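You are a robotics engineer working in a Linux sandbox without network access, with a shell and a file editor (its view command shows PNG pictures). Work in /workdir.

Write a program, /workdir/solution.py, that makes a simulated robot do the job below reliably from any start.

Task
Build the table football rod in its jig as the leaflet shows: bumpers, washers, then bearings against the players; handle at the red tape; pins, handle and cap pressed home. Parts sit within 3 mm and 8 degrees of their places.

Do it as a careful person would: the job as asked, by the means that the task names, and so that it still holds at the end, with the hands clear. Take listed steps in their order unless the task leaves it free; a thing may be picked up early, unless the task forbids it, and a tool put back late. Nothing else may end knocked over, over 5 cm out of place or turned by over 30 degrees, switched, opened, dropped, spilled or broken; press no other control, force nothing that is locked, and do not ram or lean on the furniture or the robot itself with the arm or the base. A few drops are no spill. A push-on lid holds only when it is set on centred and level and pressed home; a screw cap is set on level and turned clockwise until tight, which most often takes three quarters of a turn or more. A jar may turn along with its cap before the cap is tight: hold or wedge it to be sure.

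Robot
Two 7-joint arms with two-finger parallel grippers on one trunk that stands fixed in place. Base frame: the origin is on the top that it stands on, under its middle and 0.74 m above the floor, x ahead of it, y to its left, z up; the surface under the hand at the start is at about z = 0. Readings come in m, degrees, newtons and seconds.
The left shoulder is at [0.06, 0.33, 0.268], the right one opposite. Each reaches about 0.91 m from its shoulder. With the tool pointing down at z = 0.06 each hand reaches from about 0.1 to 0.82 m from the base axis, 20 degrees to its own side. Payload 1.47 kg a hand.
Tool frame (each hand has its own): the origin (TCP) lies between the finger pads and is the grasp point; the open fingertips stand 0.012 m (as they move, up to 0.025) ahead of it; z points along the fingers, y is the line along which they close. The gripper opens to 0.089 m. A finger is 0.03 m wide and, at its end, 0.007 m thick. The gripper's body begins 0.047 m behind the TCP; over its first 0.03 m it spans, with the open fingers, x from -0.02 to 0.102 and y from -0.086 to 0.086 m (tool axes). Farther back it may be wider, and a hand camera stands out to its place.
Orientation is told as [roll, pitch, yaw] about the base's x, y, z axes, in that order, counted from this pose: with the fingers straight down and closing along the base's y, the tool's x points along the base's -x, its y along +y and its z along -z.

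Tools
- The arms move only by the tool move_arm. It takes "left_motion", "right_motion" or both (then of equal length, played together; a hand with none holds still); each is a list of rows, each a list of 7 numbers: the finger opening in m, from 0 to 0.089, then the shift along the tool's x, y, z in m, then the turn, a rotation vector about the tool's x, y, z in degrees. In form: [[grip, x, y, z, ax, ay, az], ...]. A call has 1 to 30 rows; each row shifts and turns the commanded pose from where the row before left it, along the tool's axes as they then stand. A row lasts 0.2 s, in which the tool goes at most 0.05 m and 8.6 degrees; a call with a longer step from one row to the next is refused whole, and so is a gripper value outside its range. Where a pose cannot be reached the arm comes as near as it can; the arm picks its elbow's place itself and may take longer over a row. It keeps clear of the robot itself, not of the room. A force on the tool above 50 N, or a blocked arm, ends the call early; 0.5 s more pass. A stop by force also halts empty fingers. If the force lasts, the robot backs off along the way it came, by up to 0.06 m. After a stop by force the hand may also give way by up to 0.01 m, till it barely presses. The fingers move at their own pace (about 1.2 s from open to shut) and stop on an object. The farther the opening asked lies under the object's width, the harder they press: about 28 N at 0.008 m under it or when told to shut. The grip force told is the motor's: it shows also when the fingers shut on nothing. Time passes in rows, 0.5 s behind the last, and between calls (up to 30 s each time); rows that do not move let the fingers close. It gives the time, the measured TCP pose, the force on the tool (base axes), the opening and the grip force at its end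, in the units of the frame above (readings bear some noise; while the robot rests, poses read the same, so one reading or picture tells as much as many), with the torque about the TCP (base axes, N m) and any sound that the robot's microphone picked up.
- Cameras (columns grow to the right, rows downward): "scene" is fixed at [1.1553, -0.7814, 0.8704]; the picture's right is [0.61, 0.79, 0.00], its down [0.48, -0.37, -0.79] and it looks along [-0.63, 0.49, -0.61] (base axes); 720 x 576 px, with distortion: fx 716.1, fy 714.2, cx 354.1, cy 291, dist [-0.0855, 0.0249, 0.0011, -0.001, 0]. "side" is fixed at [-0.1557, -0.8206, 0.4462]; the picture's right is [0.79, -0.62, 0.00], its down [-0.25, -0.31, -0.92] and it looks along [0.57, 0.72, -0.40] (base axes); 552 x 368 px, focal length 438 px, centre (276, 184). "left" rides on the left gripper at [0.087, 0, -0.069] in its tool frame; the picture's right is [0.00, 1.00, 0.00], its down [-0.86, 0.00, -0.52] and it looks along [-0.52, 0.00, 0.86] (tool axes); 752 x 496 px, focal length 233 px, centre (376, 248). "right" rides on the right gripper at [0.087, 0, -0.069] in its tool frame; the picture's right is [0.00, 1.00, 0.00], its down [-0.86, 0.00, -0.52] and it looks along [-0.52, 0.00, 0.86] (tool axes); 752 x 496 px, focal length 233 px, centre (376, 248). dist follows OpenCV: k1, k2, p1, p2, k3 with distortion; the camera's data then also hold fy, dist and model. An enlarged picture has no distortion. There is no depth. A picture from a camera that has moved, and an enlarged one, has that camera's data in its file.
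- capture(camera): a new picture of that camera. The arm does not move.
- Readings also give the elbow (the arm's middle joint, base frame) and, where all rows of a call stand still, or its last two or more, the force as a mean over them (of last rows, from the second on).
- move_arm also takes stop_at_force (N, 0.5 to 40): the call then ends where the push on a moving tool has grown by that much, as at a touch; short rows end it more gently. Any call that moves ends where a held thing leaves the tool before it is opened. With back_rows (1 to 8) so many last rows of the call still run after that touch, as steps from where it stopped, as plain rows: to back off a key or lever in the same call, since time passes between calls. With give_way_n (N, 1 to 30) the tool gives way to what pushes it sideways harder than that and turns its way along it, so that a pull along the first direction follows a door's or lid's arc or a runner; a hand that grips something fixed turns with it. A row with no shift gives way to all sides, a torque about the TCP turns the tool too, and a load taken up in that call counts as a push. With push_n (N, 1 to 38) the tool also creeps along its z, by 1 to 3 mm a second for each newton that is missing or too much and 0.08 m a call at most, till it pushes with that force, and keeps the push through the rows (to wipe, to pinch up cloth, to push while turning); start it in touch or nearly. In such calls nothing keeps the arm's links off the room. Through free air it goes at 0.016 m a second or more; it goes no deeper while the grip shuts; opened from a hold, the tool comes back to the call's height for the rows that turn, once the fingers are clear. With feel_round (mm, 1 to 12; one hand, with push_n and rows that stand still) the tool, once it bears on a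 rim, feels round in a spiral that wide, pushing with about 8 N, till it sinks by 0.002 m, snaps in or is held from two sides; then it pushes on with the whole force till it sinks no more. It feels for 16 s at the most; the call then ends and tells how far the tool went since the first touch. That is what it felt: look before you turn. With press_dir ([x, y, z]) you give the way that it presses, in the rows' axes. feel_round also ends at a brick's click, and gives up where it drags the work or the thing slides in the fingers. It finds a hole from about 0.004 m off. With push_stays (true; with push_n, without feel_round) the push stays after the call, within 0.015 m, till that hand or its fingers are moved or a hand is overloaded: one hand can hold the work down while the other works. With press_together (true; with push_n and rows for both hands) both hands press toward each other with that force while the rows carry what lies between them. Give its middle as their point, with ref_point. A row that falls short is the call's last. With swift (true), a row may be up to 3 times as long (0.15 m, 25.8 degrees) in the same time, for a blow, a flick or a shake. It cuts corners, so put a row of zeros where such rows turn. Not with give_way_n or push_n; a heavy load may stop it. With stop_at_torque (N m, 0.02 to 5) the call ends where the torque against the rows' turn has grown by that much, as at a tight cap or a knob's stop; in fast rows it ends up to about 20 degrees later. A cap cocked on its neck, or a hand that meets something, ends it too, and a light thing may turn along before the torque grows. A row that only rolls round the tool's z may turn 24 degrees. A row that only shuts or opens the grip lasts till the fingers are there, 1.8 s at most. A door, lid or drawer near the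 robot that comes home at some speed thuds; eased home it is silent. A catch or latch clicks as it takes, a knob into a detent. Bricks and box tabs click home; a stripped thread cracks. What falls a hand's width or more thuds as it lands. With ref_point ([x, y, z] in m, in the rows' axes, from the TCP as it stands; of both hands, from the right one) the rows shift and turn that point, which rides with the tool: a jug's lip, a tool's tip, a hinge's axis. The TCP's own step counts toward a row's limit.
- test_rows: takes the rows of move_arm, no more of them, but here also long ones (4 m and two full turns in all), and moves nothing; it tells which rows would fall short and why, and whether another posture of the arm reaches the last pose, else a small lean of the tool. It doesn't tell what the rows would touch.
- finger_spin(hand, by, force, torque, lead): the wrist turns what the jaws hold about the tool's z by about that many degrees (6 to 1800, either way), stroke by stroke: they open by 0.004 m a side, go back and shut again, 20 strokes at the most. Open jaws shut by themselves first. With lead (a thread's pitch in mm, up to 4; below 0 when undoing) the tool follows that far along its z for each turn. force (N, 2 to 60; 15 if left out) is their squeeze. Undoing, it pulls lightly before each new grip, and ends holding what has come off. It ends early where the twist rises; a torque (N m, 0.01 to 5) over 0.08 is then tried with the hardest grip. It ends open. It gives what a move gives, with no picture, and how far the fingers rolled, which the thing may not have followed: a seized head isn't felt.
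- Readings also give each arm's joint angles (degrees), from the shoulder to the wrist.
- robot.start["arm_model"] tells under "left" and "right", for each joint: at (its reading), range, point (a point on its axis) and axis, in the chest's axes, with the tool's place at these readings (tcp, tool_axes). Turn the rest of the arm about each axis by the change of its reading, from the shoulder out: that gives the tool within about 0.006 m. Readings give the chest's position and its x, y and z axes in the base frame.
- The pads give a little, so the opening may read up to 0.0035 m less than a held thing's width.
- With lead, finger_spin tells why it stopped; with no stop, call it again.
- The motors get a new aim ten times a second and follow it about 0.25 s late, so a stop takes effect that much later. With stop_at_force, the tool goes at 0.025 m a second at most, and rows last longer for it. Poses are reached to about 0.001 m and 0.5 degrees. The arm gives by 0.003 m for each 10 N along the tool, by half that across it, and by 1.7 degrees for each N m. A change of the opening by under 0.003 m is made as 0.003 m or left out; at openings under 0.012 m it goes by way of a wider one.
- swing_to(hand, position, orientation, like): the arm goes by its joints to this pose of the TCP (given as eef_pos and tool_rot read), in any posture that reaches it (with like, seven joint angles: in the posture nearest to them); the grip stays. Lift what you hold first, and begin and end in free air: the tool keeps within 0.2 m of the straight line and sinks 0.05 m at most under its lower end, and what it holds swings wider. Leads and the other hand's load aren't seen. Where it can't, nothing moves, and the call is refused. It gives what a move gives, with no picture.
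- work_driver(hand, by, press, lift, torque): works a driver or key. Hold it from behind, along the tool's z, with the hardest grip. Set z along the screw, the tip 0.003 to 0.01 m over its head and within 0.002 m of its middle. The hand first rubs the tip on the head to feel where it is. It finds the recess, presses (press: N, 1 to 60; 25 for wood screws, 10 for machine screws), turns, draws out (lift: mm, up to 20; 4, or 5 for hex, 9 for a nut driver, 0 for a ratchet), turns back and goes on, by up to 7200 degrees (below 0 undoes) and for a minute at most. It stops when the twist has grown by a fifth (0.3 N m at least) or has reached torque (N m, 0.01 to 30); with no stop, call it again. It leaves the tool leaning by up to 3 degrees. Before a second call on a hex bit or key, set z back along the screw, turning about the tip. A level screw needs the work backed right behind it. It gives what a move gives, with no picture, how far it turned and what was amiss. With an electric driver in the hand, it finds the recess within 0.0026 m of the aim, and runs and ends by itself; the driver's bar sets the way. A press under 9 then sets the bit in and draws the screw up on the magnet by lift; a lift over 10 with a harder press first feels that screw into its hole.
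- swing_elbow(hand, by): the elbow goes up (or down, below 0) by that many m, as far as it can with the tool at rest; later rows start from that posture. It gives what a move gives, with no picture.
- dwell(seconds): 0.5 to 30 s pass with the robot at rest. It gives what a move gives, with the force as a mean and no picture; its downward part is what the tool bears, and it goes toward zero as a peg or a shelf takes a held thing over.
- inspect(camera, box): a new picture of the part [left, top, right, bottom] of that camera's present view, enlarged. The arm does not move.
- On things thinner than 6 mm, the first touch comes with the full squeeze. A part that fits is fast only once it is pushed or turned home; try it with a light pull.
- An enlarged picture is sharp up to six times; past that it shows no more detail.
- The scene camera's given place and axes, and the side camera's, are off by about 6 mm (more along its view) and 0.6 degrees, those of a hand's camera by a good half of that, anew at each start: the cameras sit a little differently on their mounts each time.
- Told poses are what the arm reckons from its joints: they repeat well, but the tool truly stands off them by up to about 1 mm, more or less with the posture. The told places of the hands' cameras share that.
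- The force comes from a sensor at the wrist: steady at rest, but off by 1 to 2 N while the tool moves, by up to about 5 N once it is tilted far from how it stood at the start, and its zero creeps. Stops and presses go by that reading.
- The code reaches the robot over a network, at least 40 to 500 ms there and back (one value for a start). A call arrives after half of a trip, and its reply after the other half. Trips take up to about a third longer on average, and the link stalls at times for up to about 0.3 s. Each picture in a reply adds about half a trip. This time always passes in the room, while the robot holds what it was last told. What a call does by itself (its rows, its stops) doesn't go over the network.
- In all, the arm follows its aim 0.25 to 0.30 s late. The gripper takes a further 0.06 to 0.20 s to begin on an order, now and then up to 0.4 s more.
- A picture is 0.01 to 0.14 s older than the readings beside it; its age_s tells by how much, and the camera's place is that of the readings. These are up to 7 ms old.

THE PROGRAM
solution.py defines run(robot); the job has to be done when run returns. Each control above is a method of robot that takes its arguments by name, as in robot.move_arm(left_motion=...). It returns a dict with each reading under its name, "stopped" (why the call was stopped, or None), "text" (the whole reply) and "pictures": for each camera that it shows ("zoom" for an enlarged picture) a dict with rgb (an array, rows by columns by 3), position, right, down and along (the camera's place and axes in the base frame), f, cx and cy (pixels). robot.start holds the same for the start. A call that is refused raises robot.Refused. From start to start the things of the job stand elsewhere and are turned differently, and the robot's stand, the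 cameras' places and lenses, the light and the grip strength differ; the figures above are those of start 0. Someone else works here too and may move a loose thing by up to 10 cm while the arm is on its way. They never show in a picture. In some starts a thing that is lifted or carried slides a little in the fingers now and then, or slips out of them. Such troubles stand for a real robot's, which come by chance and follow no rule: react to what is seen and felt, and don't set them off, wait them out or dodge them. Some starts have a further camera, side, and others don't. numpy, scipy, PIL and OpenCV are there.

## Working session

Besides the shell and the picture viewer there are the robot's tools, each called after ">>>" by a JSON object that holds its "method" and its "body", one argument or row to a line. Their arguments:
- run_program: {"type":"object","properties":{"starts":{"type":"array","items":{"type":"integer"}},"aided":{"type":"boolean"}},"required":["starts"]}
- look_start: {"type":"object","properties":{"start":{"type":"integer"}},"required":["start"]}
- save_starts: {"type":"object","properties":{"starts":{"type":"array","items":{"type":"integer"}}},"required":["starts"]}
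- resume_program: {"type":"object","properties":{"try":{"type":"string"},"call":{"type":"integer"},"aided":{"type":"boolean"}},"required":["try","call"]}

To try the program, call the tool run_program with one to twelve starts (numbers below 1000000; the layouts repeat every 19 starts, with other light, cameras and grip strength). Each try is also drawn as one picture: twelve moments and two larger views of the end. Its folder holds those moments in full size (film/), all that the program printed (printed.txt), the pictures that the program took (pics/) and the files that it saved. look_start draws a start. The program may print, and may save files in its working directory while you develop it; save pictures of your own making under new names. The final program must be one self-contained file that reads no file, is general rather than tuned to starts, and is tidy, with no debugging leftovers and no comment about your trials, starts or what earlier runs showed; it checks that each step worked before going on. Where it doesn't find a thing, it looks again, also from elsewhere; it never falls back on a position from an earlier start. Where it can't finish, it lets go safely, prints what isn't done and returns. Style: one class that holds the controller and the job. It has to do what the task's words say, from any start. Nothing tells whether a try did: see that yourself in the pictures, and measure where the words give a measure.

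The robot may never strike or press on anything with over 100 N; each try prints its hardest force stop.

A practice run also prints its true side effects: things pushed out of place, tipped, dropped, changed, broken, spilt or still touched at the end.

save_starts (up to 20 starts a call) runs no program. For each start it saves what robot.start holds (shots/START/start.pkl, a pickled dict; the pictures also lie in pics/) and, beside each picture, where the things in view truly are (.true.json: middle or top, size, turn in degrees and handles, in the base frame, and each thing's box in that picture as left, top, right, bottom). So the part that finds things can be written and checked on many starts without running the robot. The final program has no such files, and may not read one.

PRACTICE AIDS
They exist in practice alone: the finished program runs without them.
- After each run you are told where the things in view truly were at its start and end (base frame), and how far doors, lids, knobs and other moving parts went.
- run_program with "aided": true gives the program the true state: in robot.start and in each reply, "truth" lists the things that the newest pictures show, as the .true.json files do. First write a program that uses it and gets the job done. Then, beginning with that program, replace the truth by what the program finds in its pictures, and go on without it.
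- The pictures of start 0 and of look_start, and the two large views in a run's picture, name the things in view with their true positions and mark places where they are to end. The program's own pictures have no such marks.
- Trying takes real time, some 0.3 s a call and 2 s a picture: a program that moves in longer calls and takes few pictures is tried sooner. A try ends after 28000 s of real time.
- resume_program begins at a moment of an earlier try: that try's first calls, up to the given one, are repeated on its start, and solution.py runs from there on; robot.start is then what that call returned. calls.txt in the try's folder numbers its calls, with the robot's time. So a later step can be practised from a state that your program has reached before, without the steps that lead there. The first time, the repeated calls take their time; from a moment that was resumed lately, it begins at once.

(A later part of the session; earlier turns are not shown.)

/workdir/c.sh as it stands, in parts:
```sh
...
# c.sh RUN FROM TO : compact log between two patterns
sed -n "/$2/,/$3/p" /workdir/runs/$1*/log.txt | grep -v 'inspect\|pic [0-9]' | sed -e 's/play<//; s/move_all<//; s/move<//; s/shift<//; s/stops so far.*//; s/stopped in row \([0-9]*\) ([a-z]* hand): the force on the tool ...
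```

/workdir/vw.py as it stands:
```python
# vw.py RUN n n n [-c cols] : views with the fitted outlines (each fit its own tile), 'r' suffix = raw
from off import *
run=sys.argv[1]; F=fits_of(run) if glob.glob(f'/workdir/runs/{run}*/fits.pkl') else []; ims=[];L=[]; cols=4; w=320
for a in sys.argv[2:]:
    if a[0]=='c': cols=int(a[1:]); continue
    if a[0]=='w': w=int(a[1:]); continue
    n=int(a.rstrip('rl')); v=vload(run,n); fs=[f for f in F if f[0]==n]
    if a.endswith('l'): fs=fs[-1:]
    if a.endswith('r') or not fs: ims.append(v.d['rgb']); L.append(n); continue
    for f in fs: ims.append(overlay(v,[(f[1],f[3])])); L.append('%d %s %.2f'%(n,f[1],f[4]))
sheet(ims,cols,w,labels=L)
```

```bash
cd /workdir && grep -c "leant" runs/05[0-7]*/log.txt | grep -v ":0"; grep -h "leant" runs/057*/log.txt | sed 's/.*\(the [a-z]* [a-z]* leant.*\)/\1/' | cut -c1-80 | sort | uniq -c; grep -h INHAND runs/05[2-47]*/log.txt | awk '{k=$2; a=$NF; if(a>6) print k,$3,a}' | sort | tr '\n' ';'; echo; grep -n "SHOVE" runs/057_start275/log.txt | cut -c1-60; sed -n '/SHOVE/,+14p' runs/057_start275/log.txt | grep 'shove' | grep -v 'settle\|park\|set_grip\|swing' | sed -e 's/play<//; s/move_all<//; s/move<//; s/shift<//; s/, /,/g; s/<shove.*  \([LR] p\)/ \1/' | cut -c1-170 | head -24
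```

```text
runs/054_start233/log.txt:1
runs/057_start269/log.txt:1
runs/057_start272/log.txt:2
runs/057_start275/log.txt:1
      2 the left wrist leant on something, up to 4 N
      2 the left wrist leant on something, up to 7 N
pin ok 15.4;pin ok 21.9;pin ok 25.0;pin ok 25.1;pin ok 27.9;pin ok 7.0;player SLID 26.1;
112:  SHOVE pin 3 right [ 1. 31.  0.] 0.28
146:  SHOVE pin 3 right [ 4. 16.  0.] 0.21
177:  SHOVE pin 3 right [ 1. 31.  0.] 0.28
212:  SHOVE pin 3 right [ 1. 31.  0.] 0.29
245:  SHOVE pin 3 right [ 2. 31.  0.] 0.29
278:  SHOVE pin 3 right [ 1. 31.  0.] 0.29
311:  SHOVE pin 3 right [ 7. 31.  0.] 0.20
351:  SHOVE pin 3 right [ 1. 31.  0.] 0.28
384:  SHOVE pin 3 right [ 1. 31.  0.] 0.28
418:  SHOVE pin 3 right [ 7. 31.  0.] 0.20
592:  SHOVE dish 1 left [-3. 12.  0.] 1.00
671:  SHOVE pin 3 right [ 1. 31.  0.] 0.31
775:  SHOVE pin 3 right [ 1. 31.  0.] 0.28
811:  SHOVE pin 3 right [ 7. 31.  0.] 0.23
845:  SHOVE pin 3 right [ 1. 31.  0.] 0.27
913:  SHOVE pin 3 right [ 1. 31.  0.] 0.28
1019:  SHOVE pin 3 right [ 4. 51.  0.] 0.21
1052:  SHOVE pin 3 right [ 1. 31.  0.] 0.28
1085:  SHOVE pin 3 right [ 1. 31.  0.] 0.28
1118:  SHOVE pin 3 right [ 1. 31.  0.] 0.30
1186:  SHOVE pin 3 right [ 1. 31.  0.] 0.18
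72 146s travel R p[389.6,-82.8,85.4] r[-15.0,-15.1,-122.4] F[-0.5,0.2,-1.1] w0.0/18   
75 150s shove<shove {'stop_at_force': 4.0} R p[389.5,-82.3,39.4] r[-15.1,-15.2,-122.4] F[-0.5,0.0,-1.1] w0.0/18   
76 151s shove {'stop_at_force': 2.5} R p[389.5,-82.3,39.4] r[-15.0,-15.2,-122.4] F[-0.8,-0.1,-0.7] w0.0/18  STOP stopped in row 3 (right hand): the force on the tool chan
77 154s shove {'push_n': 4.0,'press_dir': [0.25881904510252074,0.24999999999999997,0.9330127018922192]} R p[398.1,-52.3,27.5] r[-14.9,-15.2,-122.5] F[-1.5,-4.7,6.6] w0.0/
78 155s shove  R p[396.7,-51.3,74.4] r[-15.0,-15.1,-122.4] F[-0.5,0.0,-1.3] w0.0/18   
94 200s travel R p[381.4,-84.2,86.8] r[-0.1,0.1,-103.1] F[0.0,0.1,-0.1] w0.0/18   
96 202s shove<shove {'stop_at_force': 4.0} R p[381.4,-83.9,64.3] r[-0.2,0.0,-103.1] F[-0.2,0.3,-0.1] w0.0/18  STOP stopped in row 4 (right hand): the force on the tool ch
97 204s shove  R p[381.0,-84.3,113.9] r[-0.1,0.1,-103.1] F[0.1,0.2,-0.4] w0.0/18   
113 257s travel R p[389.7,-82.5,85.7] r[-14.8,-15.0,-122.7] F[-0.2,0.0,-1.1] w0.0/18   
117 262s shove<shove {'stop_at_force': 4.0} R p[389.8,-82.4,40.0] r[-14.8,-15.0,-122.7] F[-0.1,0.0,-1.2] w0.0/18   
118 264s shove {'stop_at_force': 2.5} R p[389.5,-82.4,39.3] r[-14.8,-15.0,-122.7] F[-0.4,-0.2,-0.9] w0.0/18  STOP stopped in row 4 (right hand): the force on the tool cha
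119 267s shove {'push_n': 4.0,'press_dir': [0.25881904510252074,0.24999999999999994,0.9330127018922191]} R p[397.3,-51.4,27.5] r[-14.8,-15.0,-122.7] F[-0.5,-1.9,2.3] w0.0
120 268s shove  R p[396.9,-51.0,76.3] r[-14.8,-15.0,-122.7] F[-0.3,-0.1,-1.3] w0.0/18   
136 321s travel R p[389.1,-82.3,85.9] r[-14.9,-14.8,-122.7] F[0.0,-0.1,-1.3] w0.0/18   
138 324s shove<shove {'stop_at_force': 4.0} R p[389.4,-82.9,40.1] r[-15.0,-15.1,-122.7] F[-0.1,0.2,-1.3] w0.0/18   
139 326s shove {'stop_at_force': 2.5} R p[389.5,-82.7,39.4] r[-15.0,-15.1,-122.7] F[-0.2,-0.1,-0.7] w0.0/18  STOP stopped in row 4 (right hand): the force on the tool cha
140 329s shove {'push_n': 4.0,'press_dir': [0.2588190451025207,0.2499999999999999,0.9330127018922191]} R p[398.2,-51.0,27.7] r[-14.9,-15.1,-122.8] F[-0.4,-3.2,4.3] w0.0/1
141 330s shove  R p[397.0,-51.5,76.4] r[-15.0,-15.0,-122.7] F[0.0,-0.1,-1.2] w0.0/17   
157 384s travel R p[389.4,-82.7,85.7] r[-15.0,-14.9,-122.8] F[0.0,0.2,-1.1] w0.0/18   
159 387s shove<shove {'stop_at_force': 4.0} R p[389.9,-83.2,40.1] r[-15.0,-14.9,-122.8] F[-0.4,0.1,-0.7] w0.0/18   
160 389s shove {'stop_at_force': 2.5} R p[389.6,-83.1,39.4] r[-15.0,-14.9,-122.8] F[-0.1,0.0,-0.6] w0.0/17  STOP stopped in row 3 (right hand): the force on the tool chan
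161 392s shove {'push_n': 4.0,'press_dir': [0.25881904510252074,0.24999999999999997,0.9330127018922192]} R p[398.2,-52.0,27.7] r[-14.9,-14.9,-122.9] F[-0.4,-3.4,4.5] w0.0
162 393s shove  R p[397.5,-51.9,76.4] r[-15.0,-14.8,-122.9] F[-0.3,0.1,-1.2] w0.0/18   
178 448s travel R p[389.6,-82.3,85.1] r[-15.1,-14.9,-122.7] F[-0.3,0.2,-1.0] w0.0/18   
```

```bash
cd /workdir && sed -n '1784,1830p' runs/057_start275/log.txt | grep "pic\|fit\|DETECT" | cut -c1-120; python vw.py 057_start275 $(sed -n '1784,1830p' runs/057_start275/log.txt | grep "pic " | awk '{print $2}' | sed -n '1p;2p;$p' | sed 's/$/r/') c3 w500
```

```text
   pic 214
  DETECT pin [([218, -59, 6], -3, 0.85)]
   pic 215
   fit pin v[215] m0.11 [229.8, -52.5, 6.5] h-64.0 d [0.1, 0.6, -0.0] [-0.0, 0.0, -4.0]
   pic 216
   pic 217
   pic 218
   pic 219
   pic 220
   pic 221
   pic 222
   pic 223
  DETECT pin [([379, -84, 6], 97, 0.61), ([51, -18, 6], 97, 0.31)]
   pic 224
   fit pin v[224] m0.40 [379.5, -83.8, 6.5] h98.1 d [-1.3, 0.2, -0.0] [-0.0, -0.0, -2.7]
```

View /workdir/pics/m0.png

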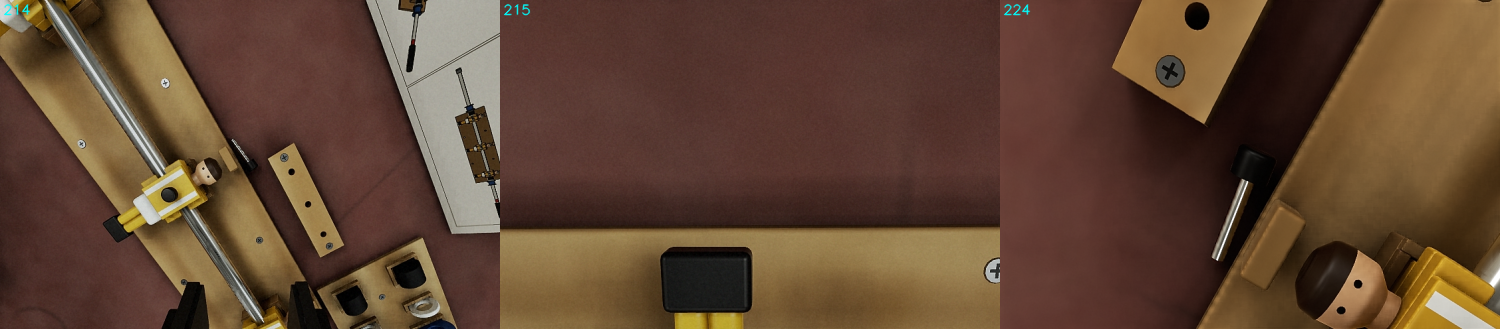

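```bash
cd /workdir && for f in runs/0{49,50,51,52,53,54,57}*/log.txt; do grep -n -B2 "STEP.*Lost" $f | grep -v "^--" | awk -v f=$(echo $f | cut -d/ -f2) '{l[NR%3]=$0} /STEP/{print f, substr($0,1,30), "|", substr(l[(NR+2)%3],1,70)}'; done; grep -h "leaves\|left the\|slip" runs/05[0-7]*/log.txt | sed 's/.*STOP//' | cut -c1-120 | sort | uniq -c | sort -rn | head -5; grep -A12 "STEP.*Lost" runs/0{49,50,51,52,53,54,57}*/log.txt | grep -c FOUND; for f in runs/0{49,50,51,52,53,54,57}*/log.txt; do awk '/STEP.*Lost/{w=1} w&&/FOUND/{print FILENAME,$0; w=0}' $f | cut -c6-110; done
```

```text
054_start237 476:STEP chest 1 Lost | 475-322 454s swing<travel<carry<fit_chest<logged  L p[317.2, -231.3, 1
057_start271 313:STEP player 3 Lost | 312-221 333s swing<travel<carry<fit_player<logged  R p[316.0, 66.7, 11
057_start271 1150:STEP pin 3 Lost | 1149-807 1173s play<move_all<move<shift<pick  L p[75.4, -81.4, 46.9] r
      2  stopped in row 2 (left hand): the held thing left the tool; the commanded pose is now the measured one 
      2  stopped in row 1 (left hand): the held thing left the tool; the commanded pose is now the measured one 
      2  stopped (right hand): the held thing left the tool; the commanded pose is now the measured one 
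      1  stopped (right hand): the held thing left the tool; the commanded pose is now the measured one heard: thud
      1  stopped (left hand): the held thing left the tool; the commanded pose is now the measured one 
0
057_start271/log.txt   FOUND player 1 [315.  66.  83.] -> [320. 117.   0.] 
057_start271/log.txt   FOUND pin 1 [ 73. -79.  23.] -> [ 78. -82.   6.] 
```

```bash
cd /workdir && grep -H "held thing left" runs/0{49,50,51,52,53,54,57}*/log.txt | sed 's/runs.//; s/.log.txt:/ /; s/play<move_all<move<//; s/ r\[.*//' | cut -c1-120; for f in runs/0{49,50,51,52,53,54,57}*/log.txt; do echo -n "$(echo $f | cut -c6-17):$(grep -c 'SLID' $f)/$(grep INHAND $f | python3 -c "
import sys,re
n=0
for l in sys.stdin:
    v=[float(x) for x in re.findall(r'-?\d+\.\d*',l)]
    n+=max(map(abs,v[:3]))>2.2
print(n)")/$(grep -c 'STEP.*True' $f) "; done
```

```text
050_start204 488 646s shift<pick  L p[139.8, 0.0, 84.0]
052_start204 197 274s swing<travel<put_down<clear_line<logged  R p[478.7, -202.2, 107.6]
052_start204 648 876s shift<pick  L p[438.9, -14.4, 77.3]
052_start215 256 398s swing<travel<put_down<clear_line<logged  R p[413.8, 92.1, 124.0]
054_start233 616 880s play<set_grip<pick<fetch<set_pin  L p[217.3, -281.8, 36.7]
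054_start237 322 454s swing<travel<carry<fit_chest<logged  L p[317.2, -231.3, 128.8]
057_start271 221 333s swing<travel<carry<fit_player<logged  R p[316.0, 66.7, 110.9]
057_start271 807 1173s shift<pick  L p[75.4, -81.4, 46.9]
049_start0/l:0/0/4 050_start201:0/0/16 050_start202:0/0/16 050_start204:0/0/12 050_start213:0/0/2 051_start204:0/0/0 052_start204:0/2/17 052_start211:0/0/11 052_start213:0/0/11 052_start215:1/1/9 053_start218:0/0/0 053_start219:1/1/6 053_start230:0/0/6 053_start234:0/0/6 054_start229:0/0/12 054_start232:0/0/18 054_start233:0/0/12 054_start237:0/0/7 054_start238:0/1/18 054_start249:0/0/18 057_start267:0/1/18 057_start269:0/2/18 057_start271:0/2/18 057_start272:0/1/7 057_start275:0/0/12 057_start282:0/1/18 
```

```bash
cd /workdir && grep -H -B3 "leant" runs/054_start233/log.txt runs/057_start269/log.txt runs/057_start275/log.txt | grep "leant\|INHAND" | sed 's/runs.//; s/.log.txt.//; s/play<move_all<move<//; s/F\[.*//' | cut -c1-140; grep -H "CHECKPOINT" runs/057_start275/log.txt runs/057_start271/log.txt| head -30 | sed 's/runs.057_start//; s/.log.txt:CHECKPOINT//' | tr '\n' ';'; grep -n "STEP chest 1\|above\|fit chest" runs/057_start271/log.txt | sed -n 8,50p | cut -c1-120
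```

```text
054_start233465 672s shift<release  L p[352.3, -247.2, 82.5] r[-1.8, 82.9, 43.0] 
057_start269504 821s shift<set_pin  L p[360.7, -211.0, 141.6] r[0.7, 74.6, 30.7] 
057_start2751077 2191s shift<release  L p[360.1, -209.6, 90.8] r[-2.2, 75.3, 27.7] 
275 ck_room_for_the_players 63;275 ck_player_1 283;275 ck_player_2 316;275 ck_player_3 356;275 ck_room_at_the_ends 382;275 ck_room_for_the_rod 407;275 ck_rod 821;275 ck_chest_1 887;275 ck_chest_2 919;275 ck_chest_3 945;275 ck_pin_1 1006;275 ck_pin_2 1110;275 ck_pin_3 1206;275 end 1342;271 ck_room_for_the_players 64;271 ck_player_1 132;271 ck_player_2 157;271 ck_player_3 192;271 ck_room_at_the_ends 298;271 ck_room_for_the_rod 298;271 ck_rod 298;271 ck_chest_1 416;271 ck_chest_2 537;271 ck_chest_3 596;271 ck_pin_1 648;271 ck_pin_2 722;271 ck_pin_3 783;271 ck_bumpers 921;271 ck_washers 1043;271 ck_bearings 1152;601:   fit chest v[48] m0.76 [421.4, -1.5, 0.0] h130.8 d [-0.2, -0.3, 0.0] [0.0, 0.0, -0.3]
614:   fit chest v[49] m0.58 [308.9, -290.1, 95.6] h0.4 d [0.4, -0.5, 0.2] [-0.1, -0.3, -0.3]
615:   fit chest v[49] m0.59 [308.9, -290.1, 95.7] h0.5 d [0.4, -0.5, 0.1] [-0.1, -0.5, -0.4]
624:   above 6.0
627:   above 0.3
633:   fit chest v[50] m0.74 [309.5, -286.4, 45.7] h0.7 d [0.3, 2.9, 0.2] [0.1, -0.1, 0.9]
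634:   fit chest v[50] m0.74 [309.5, -286.3, 45.7] h0.7 d [0.3, 0.0, 0.2] [0.3, -0.1, 0.9]
635:STEP chest 1 False snaps 0
644:   fit chest v[51] m0.75 [309.5, -286.5, 45.7] h0.9 d [0.0, -0.1, -0.0] [0.0, -0.0, 0.1]
645:   fit chest v[51] m0.75 [309.5, -286.5, 45.7] h0.9 d [0.0, -0.1, -0.0] [0.0, -0.0, 0.1]
658:   fit chest v[52] m0.58 [309.5, -290.1, 95.7] h0.2 d [-0.0, -0.4, -0.4] [-0.1, -0.1, -0.2]
659:   fit chest v[52] m0.59 [309.3, -290.1, 96.0] h0.3 d [0.1, -0.4, -0.7] [-0.1, -0.3, -0.3]
664:   above 6.3
667:   above 0.5
673:   fit chest v[53] m0.12 [309.8, -289.8, 45.5] h-0.1 d [0.6, -0.5, 0.0] [0.0, -0.1, 0.1]
674:   fit chest v[53] m0.73 [309.7, -285.9, 45.7] h0.8 d [0.5, 0.4, 0.2] [0.2, -0.2, 1.0]
675:STEP chest 1 False snaps 0
684:   fit chest v[54] m0.74 [309.8, -285.8, 45.7] h0.9 d [0.1, 0.1, -0.0] [0.0, 0.0, 0.1]
685:   fit chest v[54] m0.74 [309.8, -285.8, 45.7] h0.9 d [0.1, 0.1, -0.0] [0.0, 0.0, 0.1]
701:   fit chest v[55] m0.55 [309.0, -289.6, 95.5] h0.3 d [0.1, -0.5, -0.2] [-0.1, -0.2, -0.3]
702:   fit chest v[55] m0.56 [308.9, -289.6, 95.7] h0.5 d [0.2, -0.6, -0.4] [-0.1, -0.4, -0.5]
707:   above 6.1
710:   above 0.4
716:   fit chest v[56] m0.11 [309.2, -289.5, 45.5] h0.0 d [0.0, -0.2, 0.0] [0.1, -0.1, 0.2]
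717:   fit chest v[56] m0.74 [309.1, -285.1, 45.6] h-0.5 d [-0.1, -0.3, 0.1] [0.4, -0.2, -0.3]
718:STEP chest 1 False snaps 0
730:   fit chest v[57] m0.84 [308.7, -284.0, 45.6] h-0.6 d [-0.4, 1.1, -0.0] [0.0, 0.0, -0.1]
731:   fit chest v[57] m0.84 [308.7, -284.0, 45.6] h-0.6 d [-0.4, -0.4, -0.0] [-0.0, 0.0, -0.1]
757:   fit chest v[58] m0.84 [309.5, -288.3, 95.7] h-0.0 d [0.3, -0.8, -0.3] [-0.2, -0.3, -0.1]
758:   fit chest v[58] m0.85 [309.7, -288.3, 95.8] h0.0 d [0.4, -0.8, -0.4] [-0.2, -0.3, -0.1]
765:   above 6.0
768:   above 0.7
774:   fit chest v[59] m0.84 [309.2, -289.4, 45.7] h-0.0 d [-0.1, -0.1, 0.2] [-0.1, -0.0, 0.1]
775:   fit chest v[59] m0.84 [309.2, -289.4, 45.7] h-0.0 d [-0.1, -0.1, 0.2] [-0.1, -0.0, 0.1]
776:STEP chest 1 True snaps 0
785:   fit chest v[60] m0.88 [419.9, -86.8, 0.0] h-126.7 d [0.9, -0.9, 0.0] [0.0, 0.0, 0.4]
786:   fit chest v[60] m0.88 [419.9, -86.8, 0.0] h-126.7 d [-0.6, 0.6, 0.0] [0.0, 0.0, 0.4]
800:   fit chest v[61] m0.56 [309.8, -119.8, 95.5] h0.1 d [-0.1, -0.3, -0.1] [-0.1, 0.0, -0.1]
801:   fit chest v[61] m0.56 [309.8, -119.8, 95.5] h0.2 d [-0.1, -0.3, -0.1] [-0.1, 0.1, -0.2]
806:   above 6.4
809:   above 0.4
815:   fit chest v[62] m0.13 [309.9, -119.5, 45.5] h-0.2 d [0.3, -0.2, -0.0] [-0.1, -0.2, -0.0]
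816:   fit chest v[62] m0.74 [309.7, -115.7, 45.6] h-0.2 d [0.1, 0.6, 0.1] [0.3, -0.1, -0.0]
```

```bash
cd /workdir; ls; wc -l src/*; cat build.sh
```

```text
__pycache__
build.sh
c.sh
cal0_0.npy
cal0_1.npy
dev.py
dev_a.py
dev_collect.py
dev_r.py
dev_t.py
e1.py
ed.py
kin.py
lg.sh
lib0.py
mont.py
off.py
pics
runs
shots
solution.py
src
src_bak1
src_bak2
src_bak3
start0
t1.py
t10.py
t11.py
t12.py
t13.py
t14.py
t15.py
t16.py
t17.py
t18.py
t19.py
t2.py
t20.py
t21.py
t22.py
t23.py
t24.py
t3.py
t4.py
t5.py
t6.py
t7.py
t8.py
t9.py
top.py
tr.py
v.py
vw.py
   145 src/a_head.py
   178 src/b_shapes.py
   227 src/b_sight.py
   379 src/c_motion.py
   268 src/d_vision.py
   258 src/e_handling.py
   419 src/f_job.py
     4 src/z_run.py
  1878 total
#!/bin/bash
# build.sh [dev files...]  -> solution.py
cd /workdir; cat src/[a-y]_*.py "$@" > solution.py; python3 -m py_compile solution.py
```

```bash
cd /workdir; cat src/a_head.py src/b_shapes.py
```

```text
"""Builds the table football rod in its jig with two arms and their hand cameras."""

from itertools import product
from types import SimpleNamespace

import cv2
import numpy as np
from scipy.optimize import least_squares
from scipy.spatial import ConvexHull
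from scipy.spatial.transform import Rotation

HANDS = ("left", "right")
SIDE = {"left": 1.0, "right": -1.0}
OTHER = {"left": "right", "right": "left"}
X, Y, Z = np.eye(3)
MM = 0.001
MAX_OPENING = 0.089


def unit(vector):
    return np.asarray(vector, float) / np.linalg.norm(vector)


def turn(axis, degrees):
    return Rotation.from_rotvec(np.multiply.outer(degrees, unit(axis)), degrees=True).as_matrix()


def heading(vector):
    return np.degrees(np.arctan2(vector[..., 1], vector[..., 0]))


def wrap(degrees, period=360.0):
    return (degrees + period / 2) % period - period / 2


def attitude(yaw, pitch=0.0, roll=0.0):
    """Tool axes as columns. A positive pitch raises the camera's side of the hand."""
    return turn(Z, yaw) @ turn(Y, pitch) @ turn(X, roll) @ np.diag([-1.0, 1.0, -1.0])


def frame(position=(0.0, 0.0, 0.0), axes=np.eye(3)):
    """A pose, or a stack of them, as 4 by 4 matrices."""
    position = np.asarray(position, float)
    pose = np.zeros(np.broadcast_shapes(position.shape[:-1], axes.shape[:-2]) + (4, 4))
    pose[..., :3, :3], pose[..., :3, 3], pose[..., 3, 3] = axes, position, 1.0
    return pose


def spot(pose):
    return pose[..., :3, 3]


def axis(pose, index):
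    return pose[..., :3, index]


def placed(pose, points):
    """Points of a frame, told in the frame that its pose is told in."""
    return np.asarray(points, float) @ np.swapaxes(pose[..., :3, :3], -1, -2) + (
        spot(pose)[..., None, :] if pose.ndim > 2 else spot(pose))


def inverse(pose):
    return np.linalg.inv(pose)


def shifted(pose, offset):
    return frame(offset) @ pose


def turned_about(pose, point, degrees, direction=Z):
    return frame(point, turn(direction, degrees)) @ shifted(pose, -np.asarray(point))


def level_axes(pose):
    return turn(Z, heading(axis(pose, 0)))


def upright(pose):
    return abs(axis(pose, 0)[2]) > 0.9


def angle_between(first, second):
    return float(np.degrees(np.linalg.norm(Rotation.from_matrix(first[:3, :3].T @ second[:3, :3]).as_rotvec())))


def apart(first, second, distance, degrees):
    return np.linalg.norm(spot(first) - spot(second)) > distance or angle_between(first, second) > degrees


def tip_reach(opening):
    """How far the fingertips stand ahead of the TCP at this opening."""
    return float(np.interp(opening, [0.0, 0.016, 0.032, 0.045, 0.06, 0.089],
                           [0.0241, 0.0249, 0.0246, 0.0235, 0.021, 0.0122]))


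def lattice(low, high, spacing):
    """Points on the faces of a box."""
    lines = [np.linspace(a, b, int(np.ceil(abs(b - a) / spacing)) + 1) for a, b in zip(low, high)]
    points = np.stack(np.meshgrid(*lines), -1).reshape(-1, 3)
    return points[(np.isclose(points, low) | np.isclose(points, high)).any(1)]


def hand_cloud(opening):
    """Points on the gripper in the tool frame, and the room that each of them needs."""
    half, tip = opening / 2 / MM, tip_reach(opening) / MM
    finger = [((-11, half, tip - 4), (11, half + 7, tip), 5, 0),
              ((-15, half, tip - 34), (15, half + 7, tip - 4), 8, 0),
              ((-9, half + 7, tip - 42), (9, half + 13.5, tip - 8), 9, 0),
              ((-14, half + 4, tip - 58), (14, half + 22, tip - 42), 14, 2),
              ((-16, 10, -47), (16, 52 + half * 0.6, tip - 58), 20, 3),
              ((-22, 10, -77), (30, 66 + half * 0.45, -47), 26, 4),
              ((30, 12, -100), (102, 46, -50), 25, 4),
              ((-43, 12, -150), (43, 45, -64), 29, 4)]
    points = [lattice(low, high, spacing) for low, high, spacing, _ in finger]
    room = np.concatenate([np.full(len(part), row[3]) for part, row in zip(points, finger)])
    points = np.concatenate(points)
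    return np.concatenate([points, points * [1, -1, 1]]) * MM, np.tile(room, 2) * MM


def project(view, points):
    local = (np.asarray(points, float) - spot(view.pose)) @ view.pose[:3, :3]
    return view.centre + view.f * local[..., :2] / np.maximum(local[..., 2:], 1e-4)


def sight(view, pixels):
    flat = (np.asarray(pixels, float) - view.centre) / view.f
    return np.concatenate([flat, np.ones_like(flat[..., :1])], -1) @ view.pose[:3, :3].T


def on_plane(view, pixels, origin, normal=Z):
    """Where the lines of sight meet a plane."""
    rays, eye = sight(view, pixels), spot(view.pose)
    return eye + rays * (((origin - eye) @ normal) / (rays @ normal))[..., None]


def twist(values):
    """The pose that a shift and a rotation vector stand for."""
    return frame(values[:3], Rotation.from_rotvec(values[3:]).as_matrix())


def told_pose(picture):
    axes = np.column_stack([picture["right"], picture["down"], picture["along"]])
    return frame(picture["position"], Rotation.from_matrix(axes).as_matrix())


def piece(colour, corners, solid=True):
    """A convex piece of a drawing, from its corners in mm. Markings are not solid."""
    corners = np.array(corners, float) * MM
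    return SimpleNamespace(colour=colour, corners=corners, solid=solid, low=corners.min(0), high=corners.max(0),
                           planes=np.unique(ConvexHull(corners).equations.round(7), axis=0))


def block(colour, x, y, z, solid=True):
    x, y, z = [(-side, side) if np.isscalar(side) else side for side in (x, y, z)]
    return piece(colour, [(a, b, c) for a in x for b in y for c in z], solid)


def gap_to(pose, part, point):
    """From the box round a piece to a point, in the piece's axes."""
    local = (point - spot(pose)) @ pose[:3, :3]
    return local - np.clip(local, part.low, part.high)


def circle(radius, count=28):
    angles = np.linspace(0.0, 2 * np.pi, count, endpoint=False)
    return radius * np.column_stack([np.cos(angles), np.sin(angles)])


def turned(colour, profile, z=0.0, y=0.0, solid=True):
    """A piece that is round about x, from pairs of x and radius."""
    return piece(colour, [(x, y + a, z + b) for x, radius in profile for a, b in circle(radius)], solid)


def dot(colour, x, y, z, radius):
    return piece(colour, [(x + a, y + b, z + c) for a, b in circle(radius, 20) for c in (-0.1, 0.1)], False)


def jaws(profile):
    """The two halves of a V block, from pairs of x and z."""
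    return [piece("yellow", [(sign * x, y, z) for x, z in profile for y in (-19.8, 19.8)]) for sign in (-1, 1)]


def corners_of(kind, pose=np.eye(4)):
    return placed(pose, np.concatenate([part.corners for part in DRAWINGS[kind]]))


def extent(kind):
    """The middle of a thing in its own frame, and the radius round it."""
    corners = corners_of(kind)
    middle = (corners.min(0) + corners.max(0)) / 2
    return middle, float(np.linalg.norm(corners - middle, axis=1).max())


def half_length(kind):
    return max(part.high[0] for part in DRAWINGS[kind])


# The kit. Players and chests have their origin under the pin hole and x toward the head; round parts
# have x along their axis, toward the pin's point and toward the mouth of the cap and of the handle.
STATIONS = (-170, 0, 170)
SCREWS = np.array([(x, y, 12.0) for x in (-62.0, 38.0) for y in (-85.0, 85.0)]) * MM
NESTS = [(kind, x, y, wide, long) for x in (-34, 34)
         for kind, y, wide, long in (("bumper", 117, 17, 15), ("washer", 69, 18.5, 6.5), ("bearing", 21, 23.5, 18))]
NESTS += [("cap", 34, -52, 15, 15), ("handle", -34, -80, 19, 59)]
MARKINGS = [turned("red", [(-365, 8.1), (-345, 8.1)], solid=False)] + [dot("black", x, 0, 8, 2.6) for x in STATIONS]
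DRAWINGS = {
    "player": [block("yellow", 20, 15, (0, 6.5)), *jaws([(4.6, 6.5), (4.6, 9.3), (10.2, 15), (20, 15), (20, 6.5)]),
               dot("black", 0, 0, 6.5, 2.8), block("white", (-35.4, -20.7), 12.5, (8, 23.6)),
               block("yellow", (-58.8, -35.4), 8.4, (11, 20)), block("black", (-72.3, -58.8), 10.6, (9.5, 22)),
               turned("skin", [(24, 6), (30, 10), (37.6, 10.2)], 15.5),
               turned("hair", [(37.6, 10.5), (42.5, 9), (46.2, 4)], 15.5)],
    "chest": [*jaws([(4.6, 8), (4.6, 5.6), (10.2, 0), (19.8, 0), (19.8, 8)]), block("yellow", 19.8, 14.8, (8, 13.7)),
              dot("black", 0, 0, 13.7, 2.9), block("white", 18.8, (8, 12), (13.6, 13.8), False),
              block("white", 18.8, (-12, -8), (13.6, 13.8), False)],
    "pin": [turned("black", [(-4, 5.3), (-3.2, 6), (4, 6)]), turned("steel", [(4, 2.15), (31.3, 2.15), (33, 1)])],
    "bumper": [turned("black", [(-11, 13), (11, 13)])],
    "washer": [turned("white", [(-2.5, 14.5), (2.5, 14.5)])],
    "bearing": [turned("blue", [(-14, 19.6), (-10.8, 19.6)]), turned("blue", [(-10.8, 14), (10.8, 14)]),
                turned("blue", [(10.8, 19.6), (14, 19.6)])],
    "cap": [turned("grey", [(-10.8, 11.1), (10.8, 11.1)])],
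    "handle": [turned("black", [(-54.5, 14.8), (54.5, 14.8)])],
    "rod": [turned("steel", [(x, 7.9), (x + 110, 7.9)]) for x in range(-440, 440, 110)] + MARKINGS,
    "markings": MARKINGS,
    "gleam": [turned("steel", [(x, 6.4), (x + 55, 6.4)]) for x in range(-440, 440, 55)] + MARKINGS[:1],
    "rest": [block("wood", 15, 25, (0, 14))] + [block("wood", x, 10, (14, 26)) for x in ((-15, -9), (9, 15))],
    "jig": [block("wood", (-73, 60), 215, (0, 12))]
           + [block("wood", 24, (y - 19, y + 19), (12, 30)) for y in STATIONS]
           + [block("wood", (51, 59), (y - 10, y + 10), (12, 47)) for y in STATIONS],
    "screw": [dot("screw", 0, 0, 0, 4)],
    "tray": [block("wood", 66, 142, (0, 6))]
            + [block("wood", (x - wide, x + wide), (y - long, y + long), (6, 11)) for _, x, y, wide, long in NESTS],
    "pin block": [block("wood", 14, 58, (0, 20))] + [dot("black", 0, y, 20, 3) for y in (-36, 0, 36)]
                 + [dot("screw", 0, y, 20, 4) for y in (-51, 51)],
    "dish": [piece("white", [(x + 22 * np.sign(x), y + 22 * np.sign(y), z) for x, y in circle(10, 18) @ turn(Z, 5)[:2, :2]
                             for z in (2, 18)]),
             turned("white", [(x, y) for x, y in circle(17.5, 18) if y > 1], 20.5)],
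    "leaflet": [piece("white", [(x, y, z) for x, z in ((0, 0), (148, 264), (148, 0)) for y in (-210, 210)])],
}
COLOURS = {"table": (112, 74, 68), "wood": (187, 152, 95), "yellow": (215, 180, 45), "white": (225, 225, 225),
           "black": (24, 21, 21), "blue": (50, 90, 170), "grey": (130, 130, 133), "steel": (150, 145, 145),
           "screw": (150, 150, 155), "skin": (225, 175, 140), "hair": (55, 38, 32), "red": (200, 40, 35)}

# How many of each there are, the mark of a sure match, and the patch that gives one away: its colours,
# its size and its place on the thing (mm).
KIT = {kind: SimpleNamespace(count=count, sure=sure, colours=colours.split(), size=size, patch=patch)
       for kind, count, sure, colours, size, patch in (
           ("jig", 1, 0.4, "wood", (133, 430), (-6.5, 0, 12)),
           ("leaflet", 1, 0.5, "white", (30, 400), (15, 0, 20)),
           ("tray", 1, 0.4, "wood", (132, 284), (0, 0, 6)),
           ("rod", 1, 0.4, "red", (14, 18), (-355, 0, 0)),
           ("player", 3, 0.36, "yellow wood", (34, 34), (0, 0, 10)),
           ("chest", 3, 0.36, "yellow wood white", (38, 38), (0, 0, 10)),
           ("pin block", 1, 0.45, "wood", (28, 116), (0, 0, 20)),
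           ("rest", 2, 0.45, "wood", (30, 50), (0, 0, 14)),
           ("dish", 1, 0.4, "white grey", (60, 60), (0, 0, 18)),
           ("bearing", 2, 0.45, "blue", (28, 28), (0, 0, 0)),
           ("handle", 1, 0.5, "black", (100, 100), (0, 0, 0)),
           ("bumper", 2, 0.6, "black", (22, 22), (0, 0, 0)),
           ("washer", 2, 0.55, "white", (14, 14), (0, 0, 0)),
           ("cap", 1, 0.42, "grey", (18, 18), (0, 0, 0)),
           ("pin", 3, 0.58, "black", (9, 9), (0, 0, 0)))}
FIXTURES = ("jig", "leaflet", "tray", "pin block", "rest", "dish")
IN_TRAY = ("bumper", "washer", "bearing", "cap", "handle")

# For the larger things, the turns that are tried (to either side, and their step) and the shifts (m).
SWEEPS = {"jig": (12.0, 1.5, 0.02), "leaflet": (9.0, 3.0, 0.08), "tray": (12.0, 2.0, 0.02), "rod": (6.0, 0.5, 0.006),
          "pin block": (12.0, 4.0, 0.012), "rest": (6.0, 6.0, 0.018), "dish": (45.0, 10.0, 0.01),
          "handle": (180.0, 10.0, 0.02)}

# How the parts lie when they are the right way up, and how those stand that have fallen on an end.
LIES = {kind: frame() for kind in KIT}
LIES.update({kind: frame(Z * DRAWINGS[kind][0].high[2], turn(Z, -90.0 if kind == "cap" else 90.0)) for kind in IN_TRAY},
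            pin=frame(Z * 0.0065, turn(Y, 8.0)), rod=frame(Z * 0.022, turn(Z, 90.0)))
UPENDED = {kind: frame(Z * half_length(kind), turn(Y, 90.0)) for kind in IN_TRAY[:4]}
END_FOR_END = frame(axes=turn(Z, 180.0))

# Ways to take a part that lies with its x level: the closing line's turn from its y, its width there,
# the gripped spot along x and up, how far the tips pass it, the least height of the tips over the
# table (all mm), the hand's pitches, how far off the pad's middle the spot may be, and a demerit.
# A part sits exactly in the jaws only in the way without demerit; the others serve to fetch it out.
LEANS = (0, -15, 15, -30, 30)
GRIPS = {
    "player": [(0, 40, (0, 10), 7, 1.5, LEANS, 0, 0.0), (0, 25, (-39, 16), 7, 1.5, LEANS[:3], 0, 0.15),
               (0, 21, (-66, 16), 7, 1.5, LEANS, 8, 0.4)],
    "chest": [(0, 30, (0, 12), 3.2, 8.8, (0,), 0, 0.0), (0, 40, (0, 5), 4, 1, LEANS, 8, 0.1),
              (90, 40, (0, 7), 5, 1, LEANS, 8, 0.1)],
    "pin": [(0, 12, (0, 0), 5, 0.8, (-8, 0, -15), 0, 0.0), (0, 4.3, (24, 0), 2.4, 0.8, LEANS[:3], 0, 0.3),
            (0, 4.3, (29, 0), 1.8, 0.8, LEANS[3:], 0, 0.35)]
           + [(yaw, 12, (0, 0), 3.2, 0.8, LEANS + (-45, 45), 8, 0.1 + abs(yaw) / 120) for yaw in (0, 15, -15, 30, -30)]
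           + [(yaw, 8.4, (0, -0.6), -2.0, 0.8, (0, -10, 10, -16, 16, -21, 21, -26, 26, -32, 32, -38, 38), 10.5,
               0.3 + abs(yaw - 90) / 100) for yaw in range(66, 115, 6)],
    "bumper": [(0, 26, (0, 0), 6, 1.5, LEANS, 0, 0.0)],
    "washer": [(0, 29, (0, 0), 7, 1.5, LEANS, 0, 0.0)],
    "bearing": [(0, 39, (0, 0), 9, 1.5, LEANS, 0, 0.0)],
    "cap": [(0, 22, (0, 0), 5, 1.5, LEANS, 0, 0.0)],
    "handle": [(0, 30, (0, 0), 7, 1.5, LEANS, 0, 0.0)],
}
UPENDED_GRIPS = {kind: [(yaw, GRIPS[kind][0][1], (0, 0), depth, 0.8, (-20, -30), aside, 0.0) for yaw in range(0, 180, 30)]
                 for kind, depth, aside in (("bumper", 5, 0), ("washer", 2, 9), ("bearing", 9, 0), ("cap", 5, 0))}
SQUEEZE = {"bumper": 0.003}
HOVER = 0.05
DESCENT = (0.009, 0.018, 0.028, 0.04)
ARM_ROOM = 0.128
FAIR, TIGHT = 0.2, 0.12

# Places in the jig and on the rod (m): heights over the table, and distances from the rod's middle.
PLAYER_FLOOR, ROD_HEIGHT, CHEST_TOP = 0.030, 0.0455, 0.060
ROD_END = 0.440
SEATS = {"bumper": 0.201, "washer": 0.2145, "bearing": 0.231, "cap": 0.435, "handle": 0.425}
THREAD = {"bumper": 0.026, "washer": 0.02, "bearing": 0.03, "cap": 0.0145, "handle": 0.066}
ON_ROD = (3, 0.5, 0.3, 0, 0.5, 0.5)
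FINGER_EDGE = 0.015
FINGERTIP = ((-0.015, 0.004), (-0.011, 0.0), (0.011, 0.0), (0.015, 0.004))
PRESS, PUSH_FITS = 34.0, 5
GIVE = 0.0003
PECKS = ((0, 0), (0, 1.3), (0, -1.3), (-1.3, 0), (1.3, 0), (0, 2.6), (0, -2.6), (-1.3, 1.3), (-1.3, -1.3), (1.3, 1.3),
         (1.3, -1.3), (-2.6, 0), (2.6, 0))

# Where the hands stand to look over the table: how far ahead, how far to their sides, and their pitch.
YAWS, SLANTS = range(0, 360, 30), (0.0, 15.0, 30.0)
STANDS = ((0.42, 0.25, 12.0), (0.25, 0.18, 0.0))
OTHER_STANDS = ((0.34, 0.14, 12.0), (0.42, 0.42, 12.0), (0.26, 0.34, 0.0))
```

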